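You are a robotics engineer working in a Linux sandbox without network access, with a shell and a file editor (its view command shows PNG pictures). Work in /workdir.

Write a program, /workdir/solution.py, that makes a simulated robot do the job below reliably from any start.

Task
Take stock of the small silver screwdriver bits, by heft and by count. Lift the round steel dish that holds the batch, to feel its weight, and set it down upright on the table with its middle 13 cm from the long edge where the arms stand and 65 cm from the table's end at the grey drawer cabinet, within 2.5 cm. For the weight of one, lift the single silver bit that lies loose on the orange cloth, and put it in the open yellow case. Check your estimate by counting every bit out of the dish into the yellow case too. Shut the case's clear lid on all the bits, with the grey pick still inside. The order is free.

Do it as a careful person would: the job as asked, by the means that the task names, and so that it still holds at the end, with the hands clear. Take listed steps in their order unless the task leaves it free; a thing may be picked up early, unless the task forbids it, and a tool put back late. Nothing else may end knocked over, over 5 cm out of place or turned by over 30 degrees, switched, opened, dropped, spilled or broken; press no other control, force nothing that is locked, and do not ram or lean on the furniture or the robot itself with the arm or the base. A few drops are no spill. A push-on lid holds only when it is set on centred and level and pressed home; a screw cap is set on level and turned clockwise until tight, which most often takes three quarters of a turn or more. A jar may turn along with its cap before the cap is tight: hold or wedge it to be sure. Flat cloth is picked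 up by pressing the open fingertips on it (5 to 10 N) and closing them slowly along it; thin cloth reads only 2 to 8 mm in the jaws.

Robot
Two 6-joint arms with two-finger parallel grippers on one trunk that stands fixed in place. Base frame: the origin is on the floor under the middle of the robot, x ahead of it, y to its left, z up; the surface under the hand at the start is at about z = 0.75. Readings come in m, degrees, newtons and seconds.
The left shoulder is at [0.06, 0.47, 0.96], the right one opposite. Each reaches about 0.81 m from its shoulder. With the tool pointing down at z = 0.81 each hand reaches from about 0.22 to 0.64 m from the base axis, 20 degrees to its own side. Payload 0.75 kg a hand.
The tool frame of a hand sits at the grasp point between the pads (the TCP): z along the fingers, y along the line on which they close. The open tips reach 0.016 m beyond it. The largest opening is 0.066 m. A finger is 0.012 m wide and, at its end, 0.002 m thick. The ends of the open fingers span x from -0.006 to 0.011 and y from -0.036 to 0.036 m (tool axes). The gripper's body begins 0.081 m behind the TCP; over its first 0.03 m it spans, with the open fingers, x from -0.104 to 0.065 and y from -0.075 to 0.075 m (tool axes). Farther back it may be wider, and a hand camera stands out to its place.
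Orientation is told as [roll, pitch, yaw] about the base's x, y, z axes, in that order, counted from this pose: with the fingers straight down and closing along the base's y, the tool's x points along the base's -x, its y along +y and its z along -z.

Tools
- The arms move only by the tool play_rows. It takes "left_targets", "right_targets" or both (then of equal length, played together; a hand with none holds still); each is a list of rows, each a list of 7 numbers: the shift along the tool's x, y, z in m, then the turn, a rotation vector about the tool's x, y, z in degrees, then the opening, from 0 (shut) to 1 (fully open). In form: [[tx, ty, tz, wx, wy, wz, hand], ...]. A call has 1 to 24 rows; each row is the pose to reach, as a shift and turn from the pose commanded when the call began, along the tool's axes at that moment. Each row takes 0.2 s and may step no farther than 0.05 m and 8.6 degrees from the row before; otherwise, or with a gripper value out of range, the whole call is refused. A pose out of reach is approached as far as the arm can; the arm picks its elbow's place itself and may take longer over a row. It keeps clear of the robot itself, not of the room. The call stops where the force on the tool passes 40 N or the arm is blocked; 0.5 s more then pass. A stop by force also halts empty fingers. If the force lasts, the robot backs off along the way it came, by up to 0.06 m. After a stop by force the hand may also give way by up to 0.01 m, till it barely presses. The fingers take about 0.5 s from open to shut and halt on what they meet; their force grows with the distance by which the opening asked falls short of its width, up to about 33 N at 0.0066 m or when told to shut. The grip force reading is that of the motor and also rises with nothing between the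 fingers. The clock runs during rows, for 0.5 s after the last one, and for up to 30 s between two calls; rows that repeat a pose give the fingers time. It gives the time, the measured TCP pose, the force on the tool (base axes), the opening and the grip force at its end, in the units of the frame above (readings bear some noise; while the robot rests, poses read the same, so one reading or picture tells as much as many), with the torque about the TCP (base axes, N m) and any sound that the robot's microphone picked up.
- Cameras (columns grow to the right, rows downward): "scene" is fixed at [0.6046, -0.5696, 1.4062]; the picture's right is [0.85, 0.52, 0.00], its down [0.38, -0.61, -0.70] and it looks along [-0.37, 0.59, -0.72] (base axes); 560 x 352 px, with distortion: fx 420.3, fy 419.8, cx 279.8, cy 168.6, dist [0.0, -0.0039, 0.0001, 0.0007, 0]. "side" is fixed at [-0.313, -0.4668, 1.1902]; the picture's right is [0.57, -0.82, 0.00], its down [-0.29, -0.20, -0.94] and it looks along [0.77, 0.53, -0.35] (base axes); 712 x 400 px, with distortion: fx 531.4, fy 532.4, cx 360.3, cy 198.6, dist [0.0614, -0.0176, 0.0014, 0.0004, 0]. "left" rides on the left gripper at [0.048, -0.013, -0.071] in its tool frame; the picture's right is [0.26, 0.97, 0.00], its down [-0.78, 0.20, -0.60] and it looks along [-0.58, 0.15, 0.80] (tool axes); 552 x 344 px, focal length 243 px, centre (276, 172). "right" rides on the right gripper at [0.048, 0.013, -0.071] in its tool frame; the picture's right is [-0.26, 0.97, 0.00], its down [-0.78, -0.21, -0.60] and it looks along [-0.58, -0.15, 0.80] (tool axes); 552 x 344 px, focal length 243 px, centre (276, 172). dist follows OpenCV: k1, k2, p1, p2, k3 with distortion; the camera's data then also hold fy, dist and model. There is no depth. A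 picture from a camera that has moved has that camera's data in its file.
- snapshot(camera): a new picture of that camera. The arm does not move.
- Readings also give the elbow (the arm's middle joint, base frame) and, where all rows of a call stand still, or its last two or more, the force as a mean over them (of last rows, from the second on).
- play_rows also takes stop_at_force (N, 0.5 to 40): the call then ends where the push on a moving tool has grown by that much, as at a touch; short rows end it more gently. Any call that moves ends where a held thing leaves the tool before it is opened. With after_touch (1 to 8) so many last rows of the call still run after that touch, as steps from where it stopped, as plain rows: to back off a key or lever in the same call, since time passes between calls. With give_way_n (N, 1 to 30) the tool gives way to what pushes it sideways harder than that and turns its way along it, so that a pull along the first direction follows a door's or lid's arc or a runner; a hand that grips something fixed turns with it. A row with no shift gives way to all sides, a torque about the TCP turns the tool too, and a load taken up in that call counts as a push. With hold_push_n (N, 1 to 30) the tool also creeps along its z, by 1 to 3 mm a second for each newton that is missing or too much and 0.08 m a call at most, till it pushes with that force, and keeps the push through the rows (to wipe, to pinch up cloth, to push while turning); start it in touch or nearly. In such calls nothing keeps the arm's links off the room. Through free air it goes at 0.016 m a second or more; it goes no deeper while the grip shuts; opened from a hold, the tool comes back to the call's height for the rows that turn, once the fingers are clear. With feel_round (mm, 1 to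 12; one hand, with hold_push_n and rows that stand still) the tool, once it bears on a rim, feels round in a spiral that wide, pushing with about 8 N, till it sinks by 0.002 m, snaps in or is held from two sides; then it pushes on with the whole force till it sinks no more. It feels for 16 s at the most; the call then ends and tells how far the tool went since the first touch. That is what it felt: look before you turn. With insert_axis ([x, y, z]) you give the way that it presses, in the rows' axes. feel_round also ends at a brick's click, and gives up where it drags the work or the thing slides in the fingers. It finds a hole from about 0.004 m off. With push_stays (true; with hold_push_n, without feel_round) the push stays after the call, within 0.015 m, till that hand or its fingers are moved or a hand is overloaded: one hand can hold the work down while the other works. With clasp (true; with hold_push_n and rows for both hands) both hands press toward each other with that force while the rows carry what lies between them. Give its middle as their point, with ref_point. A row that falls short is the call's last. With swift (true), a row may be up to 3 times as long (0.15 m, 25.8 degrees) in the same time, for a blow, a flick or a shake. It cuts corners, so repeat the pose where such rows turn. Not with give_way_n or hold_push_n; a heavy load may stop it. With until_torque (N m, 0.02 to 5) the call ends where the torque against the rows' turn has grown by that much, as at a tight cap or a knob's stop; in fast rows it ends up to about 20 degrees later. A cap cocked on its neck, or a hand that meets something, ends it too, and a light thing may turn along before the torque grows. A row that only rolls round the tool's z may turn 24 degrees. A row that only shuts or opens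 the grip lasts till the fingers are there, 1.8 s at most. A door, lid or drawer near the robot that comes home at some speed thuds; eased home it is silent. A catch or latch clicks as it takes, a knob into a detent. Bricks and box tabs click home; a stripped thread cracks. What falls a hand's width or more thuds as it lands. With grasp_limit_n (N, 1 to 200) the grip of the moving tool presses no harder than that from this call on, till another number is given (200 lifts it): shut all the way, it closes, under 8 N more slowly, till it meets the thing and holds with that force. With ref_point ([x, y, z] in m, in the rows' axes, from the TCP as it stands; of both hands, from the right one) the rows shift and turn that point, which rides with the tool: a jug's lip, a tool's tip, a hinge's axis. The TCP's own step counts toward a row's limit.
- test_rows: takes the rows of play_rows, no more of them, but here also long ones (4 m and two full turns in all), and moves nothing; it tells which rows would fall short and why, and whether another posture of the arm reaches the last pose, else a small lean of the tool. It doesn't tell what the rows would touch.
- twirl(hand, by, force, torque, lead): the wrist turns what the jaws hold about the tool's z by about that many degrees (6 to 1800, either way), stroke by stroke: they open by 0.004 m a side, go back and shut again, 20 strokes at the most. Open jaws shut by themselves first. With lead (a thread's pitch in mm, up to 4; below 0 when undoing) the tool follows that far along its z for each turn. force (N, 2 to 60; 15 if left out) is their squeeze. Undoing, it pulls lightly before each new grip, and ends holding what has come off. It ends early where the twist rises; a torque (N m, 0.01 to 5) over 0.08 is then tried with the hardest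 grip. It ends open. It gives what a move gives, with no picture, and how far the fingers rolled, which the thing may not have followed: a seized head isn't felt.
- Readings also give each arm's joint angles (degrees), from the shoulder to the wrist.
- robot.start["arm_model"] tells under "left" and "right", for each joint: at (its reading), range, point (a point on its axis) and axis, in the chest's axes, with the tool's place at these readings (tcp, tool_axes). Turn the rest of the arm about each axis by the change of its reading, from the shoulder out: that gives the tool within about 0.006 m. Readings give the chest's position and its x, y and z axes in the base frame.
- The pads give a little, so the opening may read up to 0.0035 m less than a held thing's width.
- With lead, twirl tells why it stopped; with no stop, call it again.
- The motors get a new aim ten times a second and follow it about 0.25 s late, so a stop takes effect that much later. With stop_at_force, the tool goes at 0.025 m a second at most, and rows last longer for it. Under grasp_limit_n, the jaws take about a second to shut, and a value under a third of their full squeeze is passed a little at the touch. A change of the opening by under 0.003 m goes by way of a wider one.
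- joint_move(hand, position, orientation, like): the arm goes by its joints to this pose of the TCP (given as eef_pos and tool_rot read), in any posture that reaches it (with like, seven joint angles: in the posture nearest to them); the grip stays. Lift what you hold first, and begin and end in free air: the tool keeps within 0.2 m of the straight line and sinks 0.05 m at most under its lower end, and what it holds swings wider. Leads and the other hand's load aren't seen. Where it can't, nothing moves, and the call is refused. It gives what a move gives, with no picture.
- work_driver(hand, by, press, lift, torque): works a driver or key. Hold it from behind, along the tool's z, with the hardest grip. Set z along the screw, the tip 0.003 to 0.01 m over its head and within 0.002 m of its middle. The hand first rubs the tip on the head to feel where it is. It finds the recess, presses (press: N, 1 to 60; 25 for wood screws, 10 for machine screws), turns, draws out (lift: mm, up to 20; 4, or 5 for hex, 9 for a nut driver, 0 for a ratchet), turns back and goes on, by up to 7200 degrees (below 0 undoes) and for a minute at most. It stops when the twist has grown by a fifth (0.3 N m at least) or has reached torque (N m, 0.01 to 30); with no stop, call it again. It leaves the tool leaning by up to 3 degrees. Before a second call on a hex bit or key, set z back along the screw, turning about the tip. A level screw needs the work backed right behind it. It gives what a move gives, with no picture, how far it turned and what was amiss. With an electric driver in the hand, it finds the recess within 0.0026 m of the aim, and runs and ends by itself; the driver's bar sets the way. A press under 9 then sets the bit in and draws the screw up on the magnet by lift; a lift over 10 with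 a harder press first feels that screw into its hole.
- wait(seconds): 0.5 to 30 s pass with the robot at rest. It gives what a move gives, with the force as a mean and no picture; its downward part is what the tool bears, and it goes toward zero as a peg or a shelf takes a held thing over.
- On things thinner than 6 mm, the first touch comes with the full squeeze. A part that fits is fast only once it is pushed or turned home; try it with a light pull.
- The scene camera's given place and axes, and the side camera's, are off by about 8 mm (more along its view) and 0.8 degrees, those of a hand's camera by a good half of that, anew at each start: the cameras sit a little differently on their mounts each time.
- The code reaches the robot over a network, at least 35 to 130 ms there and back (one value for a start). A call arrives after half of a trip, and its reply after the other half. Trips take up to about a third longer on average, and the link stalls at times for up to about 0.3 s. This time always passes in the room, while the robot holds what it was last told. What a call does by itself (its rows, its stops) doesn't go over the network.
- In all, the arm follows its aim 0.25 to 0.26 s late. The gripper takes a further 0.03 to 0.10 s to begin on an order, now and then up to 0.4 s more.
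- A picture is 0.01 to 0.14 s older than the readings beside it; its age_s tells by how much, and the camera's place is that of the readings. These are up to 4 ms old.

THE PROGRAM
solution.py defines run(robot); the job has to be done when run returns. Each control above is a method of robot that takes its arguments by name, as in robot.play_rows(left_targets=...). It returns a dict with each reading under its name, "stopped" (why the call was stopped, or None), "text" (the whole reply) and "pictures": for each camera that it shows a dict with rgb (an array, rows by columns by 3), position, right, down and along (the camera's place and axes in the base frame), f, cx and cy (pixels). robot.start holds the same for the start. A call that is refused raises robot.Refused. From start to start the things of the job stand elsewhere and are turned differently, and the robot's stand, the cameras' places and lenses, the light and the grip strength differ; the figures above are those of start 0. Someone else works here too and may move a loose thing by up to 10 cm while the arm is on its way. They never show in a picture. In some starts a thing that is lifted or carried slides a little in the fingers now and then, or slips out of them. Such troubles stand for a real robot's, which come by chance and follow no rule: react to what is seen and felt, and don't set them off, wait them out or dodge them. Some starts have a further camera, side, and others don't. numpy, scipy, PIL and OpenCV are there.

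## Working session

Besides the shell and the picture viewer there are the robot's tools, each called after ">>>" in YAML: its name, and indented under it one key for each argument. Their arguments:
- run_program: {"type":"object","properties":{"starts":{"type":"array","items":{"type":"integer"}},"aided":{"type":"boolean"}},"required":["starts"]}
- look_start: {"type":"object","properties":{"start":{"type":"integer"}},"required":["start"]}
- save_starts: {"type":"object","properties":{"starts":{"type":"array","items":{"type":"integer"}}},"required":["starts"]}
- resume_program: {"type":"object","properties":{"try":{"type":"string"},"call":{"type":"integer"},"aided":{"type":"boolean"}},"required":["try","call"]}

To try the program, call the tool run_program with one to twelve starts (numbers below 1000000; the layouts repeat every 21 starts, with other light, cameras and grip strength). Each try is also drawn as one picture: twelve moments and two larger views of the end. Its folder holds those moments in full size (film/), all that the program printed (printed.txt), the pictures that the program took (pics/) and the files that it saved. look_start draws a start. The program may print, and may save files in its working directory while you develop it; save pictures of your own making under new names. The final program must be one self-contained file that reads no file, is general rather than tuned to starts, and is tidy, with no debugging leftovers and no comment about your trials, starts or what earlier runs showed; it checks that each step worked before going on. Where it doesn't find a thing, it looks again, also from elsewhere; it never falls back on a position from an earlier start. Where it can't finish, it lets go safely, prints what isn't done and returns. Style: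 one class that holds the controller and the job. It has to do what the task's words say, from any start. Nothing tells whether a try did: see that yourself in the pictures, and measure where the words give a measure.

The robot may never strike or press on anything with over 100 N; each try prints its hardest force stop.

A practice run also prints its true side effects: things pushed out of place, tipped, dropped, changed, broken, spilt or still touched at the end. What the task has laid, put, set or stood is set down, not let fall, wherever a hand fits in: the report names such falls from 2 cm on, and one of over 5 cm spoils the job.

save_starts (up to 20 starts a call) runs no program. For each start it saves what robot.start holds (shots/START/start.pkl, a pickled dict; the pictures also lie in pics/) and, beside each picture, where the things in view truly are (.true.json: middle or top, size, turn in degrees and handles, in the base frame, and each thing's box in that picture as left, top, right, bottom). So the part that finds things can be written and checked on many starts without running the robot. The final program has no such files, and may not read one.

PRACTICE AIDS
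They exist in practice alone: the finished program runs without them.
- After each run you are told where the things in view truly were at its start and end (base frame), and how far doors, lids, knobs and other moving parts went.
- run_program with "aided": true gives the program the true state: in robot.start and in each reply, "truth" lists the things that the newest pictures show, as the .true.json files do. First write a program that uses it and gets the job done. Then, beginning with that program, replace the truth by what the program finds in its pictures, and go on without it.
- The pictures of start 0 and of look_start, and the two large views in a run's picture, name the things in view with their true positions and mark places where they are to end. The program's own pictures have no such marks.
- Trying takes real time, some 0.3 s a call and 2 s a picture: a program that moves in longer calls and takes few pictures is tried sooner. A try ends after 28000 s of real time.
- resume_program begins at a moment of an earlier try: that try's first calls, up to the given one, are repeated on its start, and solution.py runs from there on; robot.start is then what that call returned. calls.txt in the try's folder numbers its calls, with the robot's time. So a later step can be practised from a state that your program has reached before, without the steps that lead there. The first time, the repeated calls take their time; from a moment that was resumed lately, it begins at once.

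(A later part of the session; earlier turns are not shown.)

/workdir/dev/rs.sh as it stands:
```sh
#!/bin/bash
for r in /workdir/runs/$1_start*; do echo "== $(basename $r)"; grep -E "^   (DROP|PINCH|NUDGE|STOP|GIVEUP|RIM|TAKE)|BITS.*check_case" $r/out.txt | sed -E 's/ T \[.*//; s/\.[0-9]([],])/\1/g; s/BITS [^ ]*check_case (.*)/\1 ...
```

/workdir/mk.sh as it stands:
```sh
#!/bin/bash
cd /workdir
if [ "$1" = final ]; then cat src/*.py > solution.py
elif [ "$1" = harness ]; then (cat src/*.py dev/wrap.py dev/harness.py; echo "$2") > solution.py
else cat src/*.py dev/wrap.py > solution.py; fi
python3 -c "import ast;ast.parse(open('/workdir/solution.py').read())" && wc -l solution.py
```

>>> run_program:
  starts: [0,2,4,8,14,19]
  aided: true

```text
start 0: the program ran to its end; ended at 804 s after 420 calls; force stops 0; side effects: none; picture: runs/031_start0/film.png
truly, at the start (base frame, m): steel parts dish middle [0.38, -0.25, 0.771], turned -90.0 degrees; orange work table top [0.69, 0.372, 0.75], turned -90.0 degrees; driver bit middle [0.316, -0.03, 0.752], turned -90.0 degrees; yellow bit case middle [0.399, -0.06, 0.756], turned -90.0 degrees; driver bit middle [0.396, -0.235, 0.766], turned -90.0 degrees; driver bit middle [0.366, -0.265, 0.766], turned -90.0 degrees; bit case lid middle [0.465, -0.06, 0.786], turned to 125.3 degrees (shut 0.0, open 180.0); plastic opening pick middle [0.393, -0.019, 0.755], turned -90.0 degrees; blue parts tray middle [0.62, -0.27, 0.759], turned -87.0 degrees
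truly, at the end (base frame, m): steel parts dish middle [0.363, 0.095, 0.771], turned -105.0 degrees; orange work table top [0.69, 0.372, 0.75], turned -90.0 degrees; driver bit middle [0.379, -0.086, 0.756], turned 178.0 degrees; yellow bit case middle [0.391, -0.057, 0.756], turned -92.0 degrees; driver bit middle [0.375, -0.108, 0.756], turned 178.0 degrees; driver bit middle [0.403, -0.11, 0.756], turned -2.0 degrees; bit case lid middle [0.392, -0.057, 0.766], turned to 0.0 degrees (shut 0.0, open 180.0); blue parts tray middle [0.62, -0.27, 0.759], turned -87.0 degrees; dusting brush middle [0.644, -0.47, 0.754], turned -6.0 degrees
truly, parts that move: bit case lid turns from 0 (shut) to 180 (open) degrees: 125.3 at the start, 0 to 125.5 on the way, 0 at the end; dryer heat switch slides from 0 (shut) to 9 (open) mm: -0 at the start, -0 to -0 on the way, -0 at the end; socket box switch turns from -12 (shut) to 12 (open) degrees: 12 at the start, 12 to 12 on the way, 12 at the end; dryer power switch slides from 0 (shut) to 9 (open) mm: -0 at the start, -0 to -0 on the way, -0 at the end
One bit weighs 0.0 N; the joints tell no finer than about 1 N.
The dish with its batch weighs about 3.0 N.
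slipped at 90 count_out/ferry
slipped at 113 count_out/ferry/put_in_case/travel
By count the batch is 2 bits; 3 bits in all are seen in the case.

start 2: the program ran to its end; ended at 515 s after 308 calls; force stops 0; side effects: none; picture: runs/031_start2/film.png
truly, at the start (base frame, m): steel parts dish middle [0.33, -0.15, 0.771], turned -90.0 degrees; driver bit middle [0.266, 0.07, 0.752], turned -90.0 degrees; yellow bit case middle [0.349, 0.04, 0.756], turned -90.0 degrees; driver bit middle [0.346, -0.135, 0.766], turned -90.0 degrees; driver bit middle [0.316, -0.165, 0.766], turned -90.0 degrees; bit case lid middle [0.415, 0.04, 0.786], turned to 125.3 degrees (shut 0.0, open 180.0); plastic opening pick middle [0.343, 0.081, 0.755], turned -90.0 degrees; blue parts tray middle [0.57, -0.17, 0.759], turned -87.0 degrees; hair dryer cord middle [0.576, 0.208, 0.756]; dusting brush middle [0.594, -0.369, 0.754], turned -6.0 degrees
truly, at the end (base frame, m): steel parts dish middle [0.319, 0.191, 0.771], turned -80.0 degrees; driver bit middle [0.339, 0.006, 0.756], turned -5.0 degrees; yellow bit case middle [0.348, 0.033, 0.756], turned -89.0 degrees; driver bit middle [0.339, -0.015, 0.756], turned 1.0 degrees; driver bit middle [0.369, -0.021, 0.756], turned -6.0 degrees; bit case lid middle [0.349, 0.033, 0.766], turned to 0.0 degrees (shut 0.0, open 180.0); dusting brush middle [0.594, -0.369, 0.754], turned -6.0 degrees; hair dryer cord middle [0.576, 0.208, 0.756]; hair dryer middle [0.595, 0.631, 0.792], turned -99.0 degrees; plastic opening pick middle [0.341, 0.074, 0.755], turned -89.0 degrees
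truly, parts that move: bit case lid turns from 0 (shut) to 180 (open) degrees: 125.3 at the start, 0 to 127.2 on the way, 0 at the end; dryer heat switch slides from 0 (shut) to 9 (open) mm: -0 at the start, -0 to -0 on the way, -0 at the end; dryer power switch slides from 0 (shut) to 9 (open) mm: -0 at the start, -0 to -0 on the way, -0 at the end; socket box switch turns from -12 (shut) to 12 (open) degrees: 12 at the start, 12 to 12 on the way, 12 at the end; silver laptop lid turns from 0 (shut) to 130 (open) degrees: -0 at the start, -0 to -0 on the way, -0 at the end
One bit weighs 0.4 N; the joints tell no finer than about 1 N.
The dish with its batch weighs about 3.0 N.
slipped at 90 count_out/ferry
By count the batch is 2 bits; 3 bits in all are seen in the case.

start 4: the program ran to its end; ended at 366 s after 227 calls; force stops 0; side effects: none; picture: runs/031_start4/film.png
truly, at the start (base frame, m): steel parts dish middle [0.38, -0.1, 0.771], turned -90.0 degrees; driver bit middle [0.316, 0.12, 0.752], turned -90.0 degrees; yellow bit case middle [0.399, 0.09, 0.756], turned -90.0 degrees; driver bit middle [0.396, -0.085, 0.766], turned -90.0 degrees; driver bit middle [0.366, -0.115, 0.766], turned -90.0 degrees; bit case lid middle [0.465, 0.09, 0.786], turned to 125.3 degrees (shut 0.0, open 180.0); plastic opening pick middle [0.393, 0.131, 0.755], turned -90.0 degrees; hair dryer cord middle [0.626, 0.258, 0.756]
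truly, at the end (base frame, m): steel parts dish middle [0.371, 0.249, 0.771], turned -81.0 degrees; driver bit middle [0.391, 0.061, 0.756], turned 5.0 degrees; yellow bit case middle [0.398, 0.087, 0.756], turned -90.0 degrees; driver bit middle [0.417, 0.034, 0.756], turned -3.0 degrees; driver bit middle [0.388, 0.042, 0.756], turned -1.0 degrees; bit case lid middle [0.399, 0.087, 0.766], turned to 0.0 degrees (shut 0.0, open 180.0); plastic opening pick middle [0.391, 0.129, 0.755], turned -90.0 degrees; hair dryer cord middle [0.626, 0.258, 0.756]
truly, parts that move: bit case lid turns from 0 (shut) to 180 (open) degrees: 125.3 at the start, 0 to 125.6 on the way, 0 at the end; silver laptop lid turns from 0 (shut) to 130 (open) degrees: -0 at the start, -0 to -0 on the way, -0 at the end; socket box switch turns from -12 (shut) to 12 (open) degrees: 12 at the start, 12 to 12 on the way, 12 at the end
One bit weighs 0.8 N; the joints tell no finer than about 1 N.
The dish with its batch weighs about 3.4 N.
slipped at 87 count_out/ferry
By count the batch is 2 bits; 3 bits in all are seen in the case.

start 8: the program ran to its end; ended at 587 s after 314 calls; force stops 1, the hardest at 40 N; side effects: none; picture: runs/031_start8/film.png
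truly, at the start (base frame, m): steel parts dish middle [0.33, -0.1, 0.771], turned -90.0 degrees; driver bit middle [0.266, 0.12, 0.752], turned -90.0 degrees; yellow bit case middle [0.349, 0.09, 0.756], turned -90.0 degrees; driver bit middle [0.346, -0.085, 0.766], turned -90.0 degrees; driver bit middle [0.316, -0.115, 0.766], turned -90.0 degrees; bit case lid middle [0.415, 0.09, 0.786], turned to 125.3 degrees (shut 0.0, open 180.0); plastic opening pick middle [0.343, 0.131, 0.755], turned -90.0 degrees; hair dryer cord middle [0.576, 0.258, 0.756]; blue parts tray middle [0.57, -0.12, 0.759], turned -87.0 degrees
truly, at the end (base frame, m): steel parts dish middle [0.327, 0.253, 0.771], turned -82.0 degrees; driver bit middle [0.342, 0.067, 0.756], turned 3.0 degrees; yellow bit case middle [0.348, 0.094, 0.756], turned -89.0 degrees; driver bit middle [0.358, 0.039, 0.756], turned 179.0 degrees; driver bit middle [0.338, 0.044, 0.756], turned 1.0 degrees; bit case lid middle [0.349, 0.094, 0.766], turned to 0.0 degrees (shut 0.0, open 180.0); plastic opening pick middle [0.342, 0.133, 0.755], turned -90.0 degrees; hair dryer cord middle [0.576, 0.258, 0.756]; dusting brush middle [0.594, -0.319, 0.754], turned -6.0 degrees
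truly, parts that move: bit case lid turns from 0 (shut) to 180 (open) degrees: 125.3 at the start, 0 to 126.5 on the way, 0 at the end; dryer heat switch slides from 0 (shut) to 9 (open) mm: -0 at the start, -0 to -0 on the way, -0 at the end; socket box switch turns from -12 (shut) to 12 (open) degrees: 12 at the start, 12 to 12 on the way, 12 at the end; silver laptop lid turns from 0 (shut) to 130 (open) degrees: -0 at the start, -0 to -0 on the way, -0 at the end; dryer power switch slides from 0 (shut) to 9 (open) mm: -0 at the start, -0 to -0 on the way, -0 at the end
One bit weighs 0.3 N; the joints tell no finer than about 1 N.
The dish with its batch weighs about 3.4 N.
slipped at 98 count_out/ferry
By count the batch is 2 bits; 3 bits in all are seen in the case.

start 14: the program ran to its end; ended at 371 s after 225 calls; force stops 0; side effects: none; picture: runs/031_start14/film.png
truly, at the start (base frame, m): steel parts dish middle [0.33, -0.25, 0.771], turned -90.0 degrees; orange work table top [0.64, 0.373, 0.75], turned -90.0 degrees; driver bit middle [0.266, -0.03, 0.752], turned -90.0 degrees; yellow bit case middle [0.349, -0.06, 0.756], turned -90.0 degrees; driver bit middle [0.346, -0.235, 0.766], turned -90.0 degrees; driver bit middle [0.316, -0.265, 0.766], turned -90.0 degrees; bit case lid middle [0.415, -0.06, 0.786], turned to 125.3 degrees (shut 0.0, open 180.0); plastic opening pick middle [0.343, -0.019, 0.755], turned -90.0 degrees; hair dryer cord middle [0.576, 0.108, 0.756]; blue parts tray middle [0.57, -0.27, 0.759], turned -87.0 degrees; dusting brush middle [0.594, -0.469, 0.754], turned -6.0 degrees; spare memory module middle [0.73, -0.39, 0.752], turned -102.0 degrees
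truly, at the end (base frame, m): steel parts dish middle [0.322, 0.106, 0.771], turned -99.0 degrees; orange work table top [0.64, 0.373, 0.75], turned -90.0 degrees; driver bit middle [0.338, -0.09, 0.756], turned -178.0 degrees; yellow bit case middle [0.347, -0.063, 0.756], turned -90.0 degrees; driver bit middle [0.365, -0.117, 0.756], turned 0.0 degrees; driver bit middle [0.335, -0.114, 0.756], turned 176.0 degrees; bit case lid middle [0.348, -0.063, 0.766], turned to 0.1 degrees (shut 0.0, open 180.0); dryer heat switch middle [0.549, 0.487, 0.798], slid to -0.0 (shut 0.0, open 0.009); dryer power switch middle [0.576, 0.483, 0.808], slid to -0.0 (shut 0.0, open 0.009); dusting brush middle [0.594, -0.469, 0.754], turned -6.0 degrees; blue parts tray middle [0.57, -0.27, 0.759], turned -87.0 degrees; hair dryer middle [0.595, 0.531, 0.792], turned -99.0 degrees
truly, parts that move: bit case lid turns from 0 (shut) to 180 (open) degrees: 125.3 at the start, 0.1 to 125.5 on the way, 0.1 at the end; dryer heat switch slides from 0 (shut) to 9 (open) mm: -0 at the start, -0 to -0 on the way, -0 at the end; dryer power switch slides from 0 (shut) to 9 (open) mm: -0 at the start, -0 to -0 on the way, -0 at the end; socket box switch turns from -12 (shut) to 12 (open) degrees: 12 at the start, 12 to 12 on the way, 12 at the end
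One bit weighs 1.3 N; the joints tell no finer than about 1 N.
The dish with its batch weighs about 2.6 N.
slipped at 97 count_out/ferry
By count the batch is 2 bits; 3 bits in all are seen in the case.

start 19: the program ran to its end; ended at 487 s after 284 calls; force stops 0; side effects: none; picture: runs/031_start19/film.png
truly, at the start (base frame, m): steel parts dish middle [0.38, -0.15, 0.771], turned -90.0 degrees; driver bit middle [0.316, 0.07, 0.752], turned -90.0 degrees; yellow bit case middle [0.399, 0.04, 0.756], turned -90.0 degrees; driver bit middle [0.396, -0.135, 0.766], turned -90.0 degrees; driver bit middle [0.366, -0.165, 0.766], turned -90.0 degrees; bit case lid middle [0.465, 0.04, 0.786], turned to 125.3 degrees (shut 0.0, open 180.0); plastic opening pick middle [0.393, 0.081, 0.755], turned -90.0 degrees; hair dryer cord middle [0.626, 0.208, 0.756]; blue parts tray middle [0.62, -0.17, 0.759], turned -87.0 degrees
truly, at the end (base frame, m): steel parts dish middle [0.371, 0.197, 0.771], turned -81.0 degrees; driver bit middle [0.391, 0.006, 0.756], turned 11.0 degrees; yellow bit case middle [0.397, 0.033, 0.756], turned -87.0 degrees; driver bit middle [0.42, -0.018, 0.756], turned 0.0 degrees; driver bit middle [0.391, -0.016, 0.756], turned 1.0 degrees; bit case lid middle [0.398, 0.033, 0.766], turned to 0.1 degrees (shut 0.0, open 180.0); plastic opening pick middle [0.389, 0.073, 0.755], turned -87.0 degrees; dusting brush middle [0.644, -0.369, 0.754], turned -6.0 degrees
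truly, parts that move: bit case lid turns from 0 (shut) to 180 (open) degrees: 125.3 at the start, 0.1 to 125.9 on the way, 0.1 at the end; dryer power switch slides from 0 (shut) to 9 (open) mm: -0 at the start, -0 to -0 on the way, -0 at the end; dryer heat switch slides from 0 (shut) to 9 (open) mm: -0 at the start, -0 to -0 on the way, -0 at the end; socket box switch turns from -12 (shut) to 12 (open) degrees: 12 at the start, 12 to 12 on the way, 12 at the end
One bit weighs 0.0 N; the joints tell no finer than about 1 N.
The dish with its batch weighs about 2.4 N.
slipped at 87 count_out/ferry
By count the batch is 2 bits; 3 bits in all are seen in the case.
```

```bash
cd /workdir && for r in runs/031_start*; do echo $r $(grep -c shift_dish $r/out.txt); done; dev/rs.sh 031 | cut -c1-400; grep -B3 -A2 "^   STOP" runs/031_start8/out.txt | sed -E 's/count_out\/|stow_loose_bit\/|fetch_from_cloth\/|ferry\///g; s/\.0([],])/\1/g' | cut -c1-220
```

```text
runs/031_start0 11
runs/031_start14 0
runs/031_start19 0
runs/031_start2 0
runs/031_start4 0
runs/031_start8 0
== 031_start0
T; -; n=1 | T; T; DROP 73 72; -; n=1 | T; -; n=1 | T; -; n=2 | T; T; -; n=3 | T; 
== 031_start14
T; -; n=1 | T; T; DROP 80 86; -; n=1 | T; -; n=2 | T; -; n=3 | T; 
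== 031_start19
T; -; n=1 | T; T; DROP 81 -77; -; n=1 | T; -; n=2 | PINCH 0.0 3.6 263.4; NUDGE cloth [0, 74] [0, 0]; PINCH 0.0038 6.9 309.7; NUDGE cloth [-0, 81] [-0, 25]; T; -; n=3 | T; 
== 031_start2
T; -; n=1 | T; T; DROP 77 -98; -; n=1 | T; -; n=2 | F; F; T; -; n=3 | T; 
== 031_start4
T; -; n=1 | T; T; DROP 82 -76; -; n=1 | T; -; n=2 | PINCH 0.0034 7.5 225.4; NUDGE cloth [0, 76] [0, 25]; T; -; n=3 | T; 
== 031_start8
STOP; T; -; n=1 | T; T; DROP 84 -96; -; n=1 | T; -; n=2 | PINCH 0.0176 4.8 263.8; NUDGE cloth [-22, 81] [0, 0]; PINCH 0.0068 3.1 308.5; NUDGE cloth [-21, 79] [0, 0]; PINCH 0.0029 7.5 390.4; NUDGE cloth [-25, 85] [-0, 25]; T; -; n=3 | T; 
38 pick/touch_down l t 67.2 to [266, 194, 759.6] [-90, 0, 0] err [0.5, 0.5, -1.3] gap 0.018 Fz -10.4  
39 pick/touch_down l t 68.3 to [266, 194, 753.6] [-90, 0, 0] err [1.8, -3, 2.1] gap 0.018 Fz 5.9  
40 pick/touch_down l t 69.5 to [266, 194, 749.6] [-90, 0, 0] err [-1.1, 0.7, 0.2] gap 0.0176 Fz 9.8  
   STOP 41 stopped in row 1 (left hand): the force on the tool passed its limit at 40 N (the readings are from after the stop); the commanded pose is now the measured one 0]] stops so far: 1, the hardest at 40 N stopped 
   TAKE True 0.0029
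43 pick l t 72.9 to [266, 194, 803] [-90, 0, 0] err [-2.6, 1.5, -1.6] gap 0.0029 Fz -9.6 HOLD top 0.803 
```

```bash
cd /workdir && sed -n 258,485p src/b_core.py
```

```text
    def clear_of_fingers(self, view):
        """1 where the picture shows the room, 0 where it may show the hand's own fingers."""
        clear = np.ones(view.rgb.shape[:2], np.uint8)
        camera = self.on_tool(view)
        for side, corners in product((-1, 1), FINGER_HULLS):
            corners = (np.array(corners) / 1000 + [0, view.gap / 2, 0]) * [1, side, 1]
            cv2.fillConvexPoly(clear, cv2.convexHull(np.round(project(camera, corners)[0]).astype(np.int32)), 0)
        return cv2.erode(clear, np.ones((7, 7)), borderValue=0).astype(np.float32)

    @staticmethod
    def colours(view):
        """Masks of cloth, yellow and grey; hues are counted from the cloth's, as cameras have a colour cast."""
        hue, saturation, value = cv2.split(cv2.cvtColor(view.rgb, cv2.COLOR_RGB2HSV))
        hue = wrap(hue, 360)
        orange = (view.clear > 0) & (saturation > 0.6) & (value > 0.35) & (hue > 5) & (hue < 26)
        cast, light = (np.median(hue[orange]), np.median(value[orange])) if orange.sum() > 500 else (17.0, 0.8)
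        hue -= cast
        gloss = (saturation < 0.72) & (value > 0.85) & (hue < 20)
        cloth = (hue > -18) & ((hue < 6.5) | gloss) & (saturation > np.where(value > 0.85, 0.22, 0.55))
        yellow = (hue > 17) & (hue < 52) & (saturation > 0.4) & (value > 0.25) & ~cloth
        return {"cloth": cloth, "lit cloth": cloth & (value > 0.58 * light), "yellow": yellow,
                "grey": (saturation < 0.45) & (view.rgb[..., 2] < view.rgb[..., 0] + 0.14) & ~cloth}

    @staticmethod
    def from_above(view, places, z, *images):
        """Which of the places on the level z the view shows, and each image as seen there."""
        pixels, depth = project(view, at_height(places, z))
        known = (sample(view.clear, pixels) > 0.99) & (depth > 0.02)
        known &= np.linalg.norm(places - view.position[:2], axis=-1) < 2.2 * (view.position[2] - z)
        return [known] + [sample(np.float32(image), pixels) * known for image in images]

    def spot_dish(self, view, masks):
        """A grey disc with cloth all round it."""
        places = grid(view.position, 0.45, 0.003)
        known, grey, cloth = self.from_above(view, places, DISH_RIM_Z, masks["grey"], masks["cloth"])
        radius = np.linalg.norm(grid((0, 0), 0.1, 0.003), axis=-1)
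        whole, band = radius < DISH_RADIUS, np.abs(radius - DISH_RADIUS + 0.008) < 0.008
        ring = np.abs(radius - DISH_RADIUS - 0.009) < 0.008
        inner, outer = correlate(known, band) / band.sum(), correlate(known, ring) / ring.sum()
        filled = correlate(grey, whole) / np.maximum(correlate(known, whole), 1)
        rim, around = correlate(grey, band) / band.sum(), correlate(cloth, ring) / ring.sum()
        score = np.where((filled > 0.7) & (np.minimum(inner, outer) > 0.36), 2 * (rim + around) - inner - outer, 0)
        best = peak_of(score)
        if score[best] > 0 and rim[best] > 0.7 * inner[best] and around[best] > 0.62 * outer[best]:
            return np.r_[places[best], 0.0]
        return None

    def spot_case(self, view, masks):
        """A yellow rectangle of the case's size with cloth round it."""
        places = grid(view.position, 0.45, 0.004)
        known, yellow, cloth = self.from_above(view, places, CASE_RIM_Z, masks["yellow"], masks["cloth"])
        radius = np.linalg.norm(grid((0, 0), 0.11, 0.004), axis=-1)
        rough = np.minimum(correlate(yellow, radius < 0.05), correlate(cloth, (radius > 0.07) & (radius < 0.11)))
        if rough.max() < 100:
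            return None
        places = grid(places[peak_of(rough)], 0.13, 0.002)
        known, yellow, cloth = self.from_above(view, places, CASE_RIM_Z, masks["yellow"], masks["cloth"])
        tries = []
        for yaw in np.radians(np.arange(-90, 90, 4)):
            beyond = (np.abs(to_local(np.array([0, 0, yaw]), grid((0, 0), 0.09, 0.002))) - CASE_HALF).max(-1)
            box, ring = beyond < 0, (beyond > 0) & (beyond < 0.012)
            score = correlate(yellow - cloth, box) + correlate(cloth - yellow, ring)
            tries.append((score.max(), yaw, peak_of(score), box, ring))
        _, yaw, best, box, ring = max(tries, key=lambda one: one[0])
        shown, filled = correlate(known, box)[best], correlate(yellow, box)[best]
        edged = correlate(cloth, ring)[best] > max(0.55 * correlate(known, ring)[best], 0.3 * ring.sum())
        return np.r_[places[best], yaw] if shown > 0.55 * box.sum() and filled > 0.55 * shown and edged else None

    def spot_table(self, view, masks, axis):
        """Points on the near edge (axis 0) or on the right end (axis 1) of the cloth and their normal, or None."""
        places = grid(view.position, 0.45, 0.003)
        known, cloth = self.from_above(view, places, TABLE_Z, masks["lit cloth"])
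        cloth = cv2.morphologyEx(np.uint8(cloth > 0.5), cv2.MORPH_OPEN, np.ones((5, 5))) > 0
        first = np.expand_dims(cloth.argmax(axis), axis)
        shown = (first > 5) & np.take_along_axis(known, np.maximum(first - 5, 0), axis)
        border = np.take_along_axis(places, first[..., None], axis)[shown]
        if len(border) < 40:
            return None
        normals = heading(axis * np.pi / 2 + np.radians(np.arange(-16, 16.1, 0.5)))
        levels = border @ normals
        support = (np.abs(levels[:, None] - levels[None]) < 0.003).sum(1)
        point, best = peak_of(support)
        beyond = known & (places @ normals[:, best] < levels[point, best] - 0.008)
        if support[point, best] < 40 or beyond.sum() < 300 or cloth[beyond].mean() > 0.04:
            return None
        return border[np.abs(levels[:, best] - levels[point, best]) < 0.003], normals[:, best]

    def match(self, view, thing, place, window, part=slice(None)):
        """Outline points of the thing (own axes), the edges found near them in the picture, and the normals."""
        red, green, blue = cv2.split(view.rgb)
        image = {"table": red - green, "case": green - blue, "dish": blue - red}[thing]
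        points, normals, z = outline(thing)
        points, normals = points[part], normals[part]
        world = at_height(to_world(place, points), z)
        tangents = at_height(to_world(place * [0, 0, 1], normals[:, ::-1] * [1, -1]), 0)
        pixels, normals = picture_normals(view, world, tangents)
        edges, fall = find_edges(image, pixels, normals, window)
        shown = (sample(view.clear, pixels) > 0.99)
        shown &= np.linalg.norm(world - view.position, axis=1) < 2.4 * (view.position[2] - z)
        good = shown & (fall > 0.03) & (sample(view.clear, edges) > 0.99)
        return SimpleNamespace(thing=thing, points=points[good], z=z, edges=edges[good], normals=normals[good],
                               shown=shown.sum())

    def misfit(self, view, matches, state):
        """Pixels between outlines and edges; the last six numbers of the state are the picture's own error."""
        self.aim(view, state, state[33:])
        return np.concatenate([((project(view, at_height(to_world(state[STATE[m.thing]], m.points), m.z))[0]
                                 - m.edges) * m.normals).sum(1) for m in matches])

    def solve(self, view, matches, prior, covariance, start, tolerances):
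        """Iterated Kalman update that heeds edges less the farther they lie beyond each tolerance in turn."""
        sigma = np.concatenate([np.full(len(m.points), 3.0 if m.thing == "table" else 1.6) for m in matches])
        information, state = np.linalg.inv(covariance), start
        for tolerance in tolerances:
            error = self.misfit(view, matches, state)
            jacobian = np.zeros((len(error), 39))
            for index in np.r_[STATE[view.hand], 24:39]:
                jacobian[:, index] = (self.misfit(view, matches, state + 1e-6 * np.eye(39)[index]) - error) / 1e-6
            weighted = jacobian.T / (sigma ** 2 * (1 + (error / tolerance) ** 2))
            total = information + weighted @ jacobian
            state = state + np.linalg.solve(total, information @ (prior - state) - weighted @ error)
        self.aim(view, state, state[33:])
        return state, np.linalg.inv(total)

    def update(self, view, matches, covariance, start, tolerances):
        state, covariance = self.solve(view, matches, np.r_[self.state, view.own], covariance, start, tolerances)
        self.state, view.own, view.covariance = state[:33], state[33:], covariance

    def learn(self, view, things):
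        """Find the things in the view; update their places and the arm's calibration."""
        view.clear = self.clear_of_fingers(view)
        view.own = np.zeros(6)
        view.covariance = np.diag(np.r_[np.zeros(33), VIEW_SIGMA ** 2])
        view.covariance[:33, :33] = self.covariance + np.diag(np.r_[ARM_SIGMA, ARM_SIGMA, np.zeros(9)] * 0.02) ** 2
        self.aim(view, self.state)
        view.masks = self.colours(view)
        for thing in things:
            if thing == "table":
                self.learn_table(view)
            elif self.learn_thing(view, thing):
                view.found[thing] = self.place(thing)
            self.aim(view, self.state, view.own)
        self.covariance = view.covariance[:33, :33]
        if "case" in view.found:
            self.vote_on_hinge(view)

    def learn_table(self, view):
        points, normals, _ = outline("table")
        for axis, name in enumerate(("edge", "end")):
            line = self.spot_table(view, view.masks, axis)
            if line is None:
                continue
            border, normal = line
            if name not in self.seen:
                self.state[24 + axis] += np.median(to_local(self.place("table"), border)[:, axis])
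            elif np.median(np.abs(to_local(self.place("table"), border)[:, axis])) > 0.06:
                continue
            corner = self.place("table")[:2]
            place = np.r_[corner + normal * ((border - corner) @ normal).mean(),
                          np.arctan2(normal[1], normal[0]) - axis * np.pi / 2]
            apart = np.abs(points[:, None, 1 - axis] - to_local(place, border)[:, 1 - axis]).min(1)
            match = self.match(view, "table", place, 5, (normals[:, axis] < 0) & (apart < 0.003))
            if len(match.points) >= 8:
                self.update(view, [match], view.covariance, np.r_[self.state, view.own], (100, 20, 5, 2, 1))
                self.seen.add(name)

    def fit_outline(self, view, thing, start, covariance, share):
        """State, covariance and match that lay at least that share of the outline on the picture's edges, or None."""
        own, prior = STATE[thing], np.r_[self.state, view.own]
        state = prior.copy()
        state[own] = np.r_[start[:2], prior[own][2] + wrap(start[2] - prior[own][2], np.pi)]
        wide = 4 + 0.004 * view.f / (view.position[2] - TABLE_Z)
        for window, tolerances in ((wide, (30, 8, 3)), (5, (2, 1)), (3, (2, 1))):
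            match = self.match(view, thing, state[own], window)
            if len(match.points) < 25:
                return None
            state, spread = self.solve(view, [match], prior, covariance, state, tolerances)
        fitting = (np.abs(self.misfit(view, [match], state)) < 1.5).sum()
        return (state, spread, match) if fitting >= max(25, share * match.shown) else None

    def learn_thing(self, view, thing):
        """Fit the thing's outline as if it might have been moved; hold it to its known place if it has not."""
        own, firm, loose = STATE[thing], view.covariance.copy(), view.covariance.copy()
        loose[own, own] += np.diag(LOOSE[thing]) ** 2
        spotted = (self.spot_case if thing == "case" else self.spot_dish)(view, view.masks)
        for start in [spotted] * (spotted is not None) + [self.place(thing)] * (thing in self.seen):
            self.aim(view, self.state, view.own)
            fit = self.fit_outline(view, thing, start, loose, 0.6 if thing == "case" and start is spotted else 0.72)
            if fit:
                break
        else:
            return False
        state, spread, match = fit
        slack = np.diag(0.004 * np.array(LOOSE[thing])) ** 2
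        shift = state[own] - self.place(thing)
        if shift @ np.linalg.solve(firm[own, own] + spread[own, own] + 4 * slack, shift) > 14:
            view.moved.add(thing)
            if thing == "case":
                self.hinge_votes = min(self.hinge_votes, 0.5)
        firm[own, own] += slack
        self.update(view, [match], loose if thing in view.moved or thing not in self.seen else firm, state, (2, 1, 1))
        self.seen.add(thing)
        return True

    def place(self, thing):
        return self.state[STATE[thing]].copy()

    def vote_on_hinge(self, view):
        """The ribs in the case tell which long side bears the hinge."""
        strength = []
        for sense in (1, -1):
            ridges = []
            for start, end in sense * np.array(CASE_RIBS):
                across = (end - start)[::-1] / np.linalg.norm(end - start)
                strip = np.linspace(start, end, 30)[:, None] + np.arange(-0.004, 0.0041, 0.0005)[:, None] * across
                known, green = self.from_above(view, to_world(self.place("case"), strip), CASE_RIM_Z - 0.002,
                                               view.rgb[..., 1])
                green = green[known.all(1)]
                if len(green) > 8:
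                    ridges.append(np.median(2 * green[:, 4:-4] - green[:, :-8] - green[:, 8:], axis=0).max())
            strength.append(np.mean(ridges) if ridges else np.nan)
        self.hinge_votes += np.nan_to_num((strength[0] - strength[1]) / (np.abs(strength).sum() + 0.05))
        if self.hinge_votes < 0:
            self.hinge_votes *= -1
            self.state[STATE["case"]][2] = wrap(self.place("case")[2] + np.pi, 2 * np.pi)
```

```bash
cd /workdir && ./mk.sh final && python3 - <<'EOF'
import ast,re
s=open('solution.py').read(); t=ast.parse(s)
names=[n.id for n in ast.walk(t) if isinstance(n,ast.Name)]+[n.attr for n in ast.walk(t) if isinstance(n,ast.Attribute)]
defs=[n.name for n in ast.walk(t) if isinstance(n,(ast.FunctionDef,ast.ClassDef))]
print('unused defs',[d for d in defs if d not in names])
consts=[x.id for n in t.body if isinstance(n,ast.Assign) for tt in n.targets for x in ast.walk(tt) if isinstance(x,ast.Name)]
print('unused consts',[c for c in consts if names.count(c)<2])
imps=[a.asname or a.name for n in t.body if isinstance(n,(ast.Import,ast.ImportFrom)) for a in n.names]
print('unused imports',[i for i in imps if i not in names])
print('long',[i+1 for i,l in enumerate(s.splitlines()) if len(l)>120])
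print(re.findall(r'(?i).*(?:truth|open\(|pickle|trial|debug|start \d).*',s))
EOF
sed -n '/def nudge/,/def untried/p' solution.py
```

```text
1357 solution.py
unused defs ['__init__']
unused consts []
unused imports []
long []
[]
    def nudge(self, hand, point, ground):
        """Pinch a bit that lies on the case's wall or by it, closing along the wall, and lay it clear of it.

        The point is given in the case's axes; returns by how much the bit was shifted."""
        (landing, pinch, gap, shift), (apart, outward) = NUDGES[ground], off_case(point)
        point = point + (landing - apart) * heading(outward)
        for hovering in (False, True):
            case = self.place("case")
            pose = self.pick_pose(hand, np.r_[to_world(case, point), case[2] + outward], ground)
            if pose is None or not (hovering or "case" in self.hover(hand, pose).found):
                return np.zeros(2)
        away = np.r_[heading(case[2] + outward), 0, 0, 0, 0]
        self.grip(hand, gap)
        landed = self.touch_down(hand, pose)
        if landed is not None:
            slide = away * (np.clip(apart, pinch, landing) - landing)
            pose += slide
            self.move(hand, landed + slide, speed=0.025, rest=1, free=False)
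            self.grip(hand, 0.0, force=5)  # pinched harder by its ends, a bit shoots off
        held = EMPTY_GAP < self.gap(hand) < 0.006 or abs(self.gap(hand) - BIT_LENGTH) < 0.005
        if held:
            self.move(hand, pose + 0.012 * UP, pose + shift * away + 0.012 * UP, speed=0.04)
            pose += shift * away
            self.move(hand, pose + 0.002 * UP, speed=0.03, rest=1, free=False)
        self.release(hand, self.gap(hand) + 0.008)
        self.move(hand, self.raised(hand, pose, TRAVEL_LEVELS[0]), speed=0.06)
        return held * shift * away[:2]

    def check_case(self, hand):
        """Count the bits in the case; one that lies on its rim would stop the lid and is moved in first."""
        views = self.inspect(hand, "case")
        for _ in range(3):
            point = self.bit_on_rim(views)
            if point is None:
                break
            self.nudge(hand, point, "rim")
            views = self.inspect(hand, "case")
        self.stowed = self.bits_in_case(views)

    def ferry(self, hand, bit, ground, views=None):
        """Take one bit to the case and count what lies there afterwards; False if no bit was lifted."""
        if hand not in self.calibrated:
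            self.inspect(hand, "case")
        if self.hemmed_in(bit, ground):
            bit = bit + np.r_[self.nudge(hand, to_local(self.place("case"), bit[:2]), ground), 0, 0]
        try:
            if not self.pick(hand, bit, ground, views):
                self.misses.append(bit[:2])
                return False
            self.put_in_case(hand)
        except Slipped:
            self.drops.append(self.pose(hand)[:2])
        self.check_case(hand)
        return True

    def untried(self, bits):
```

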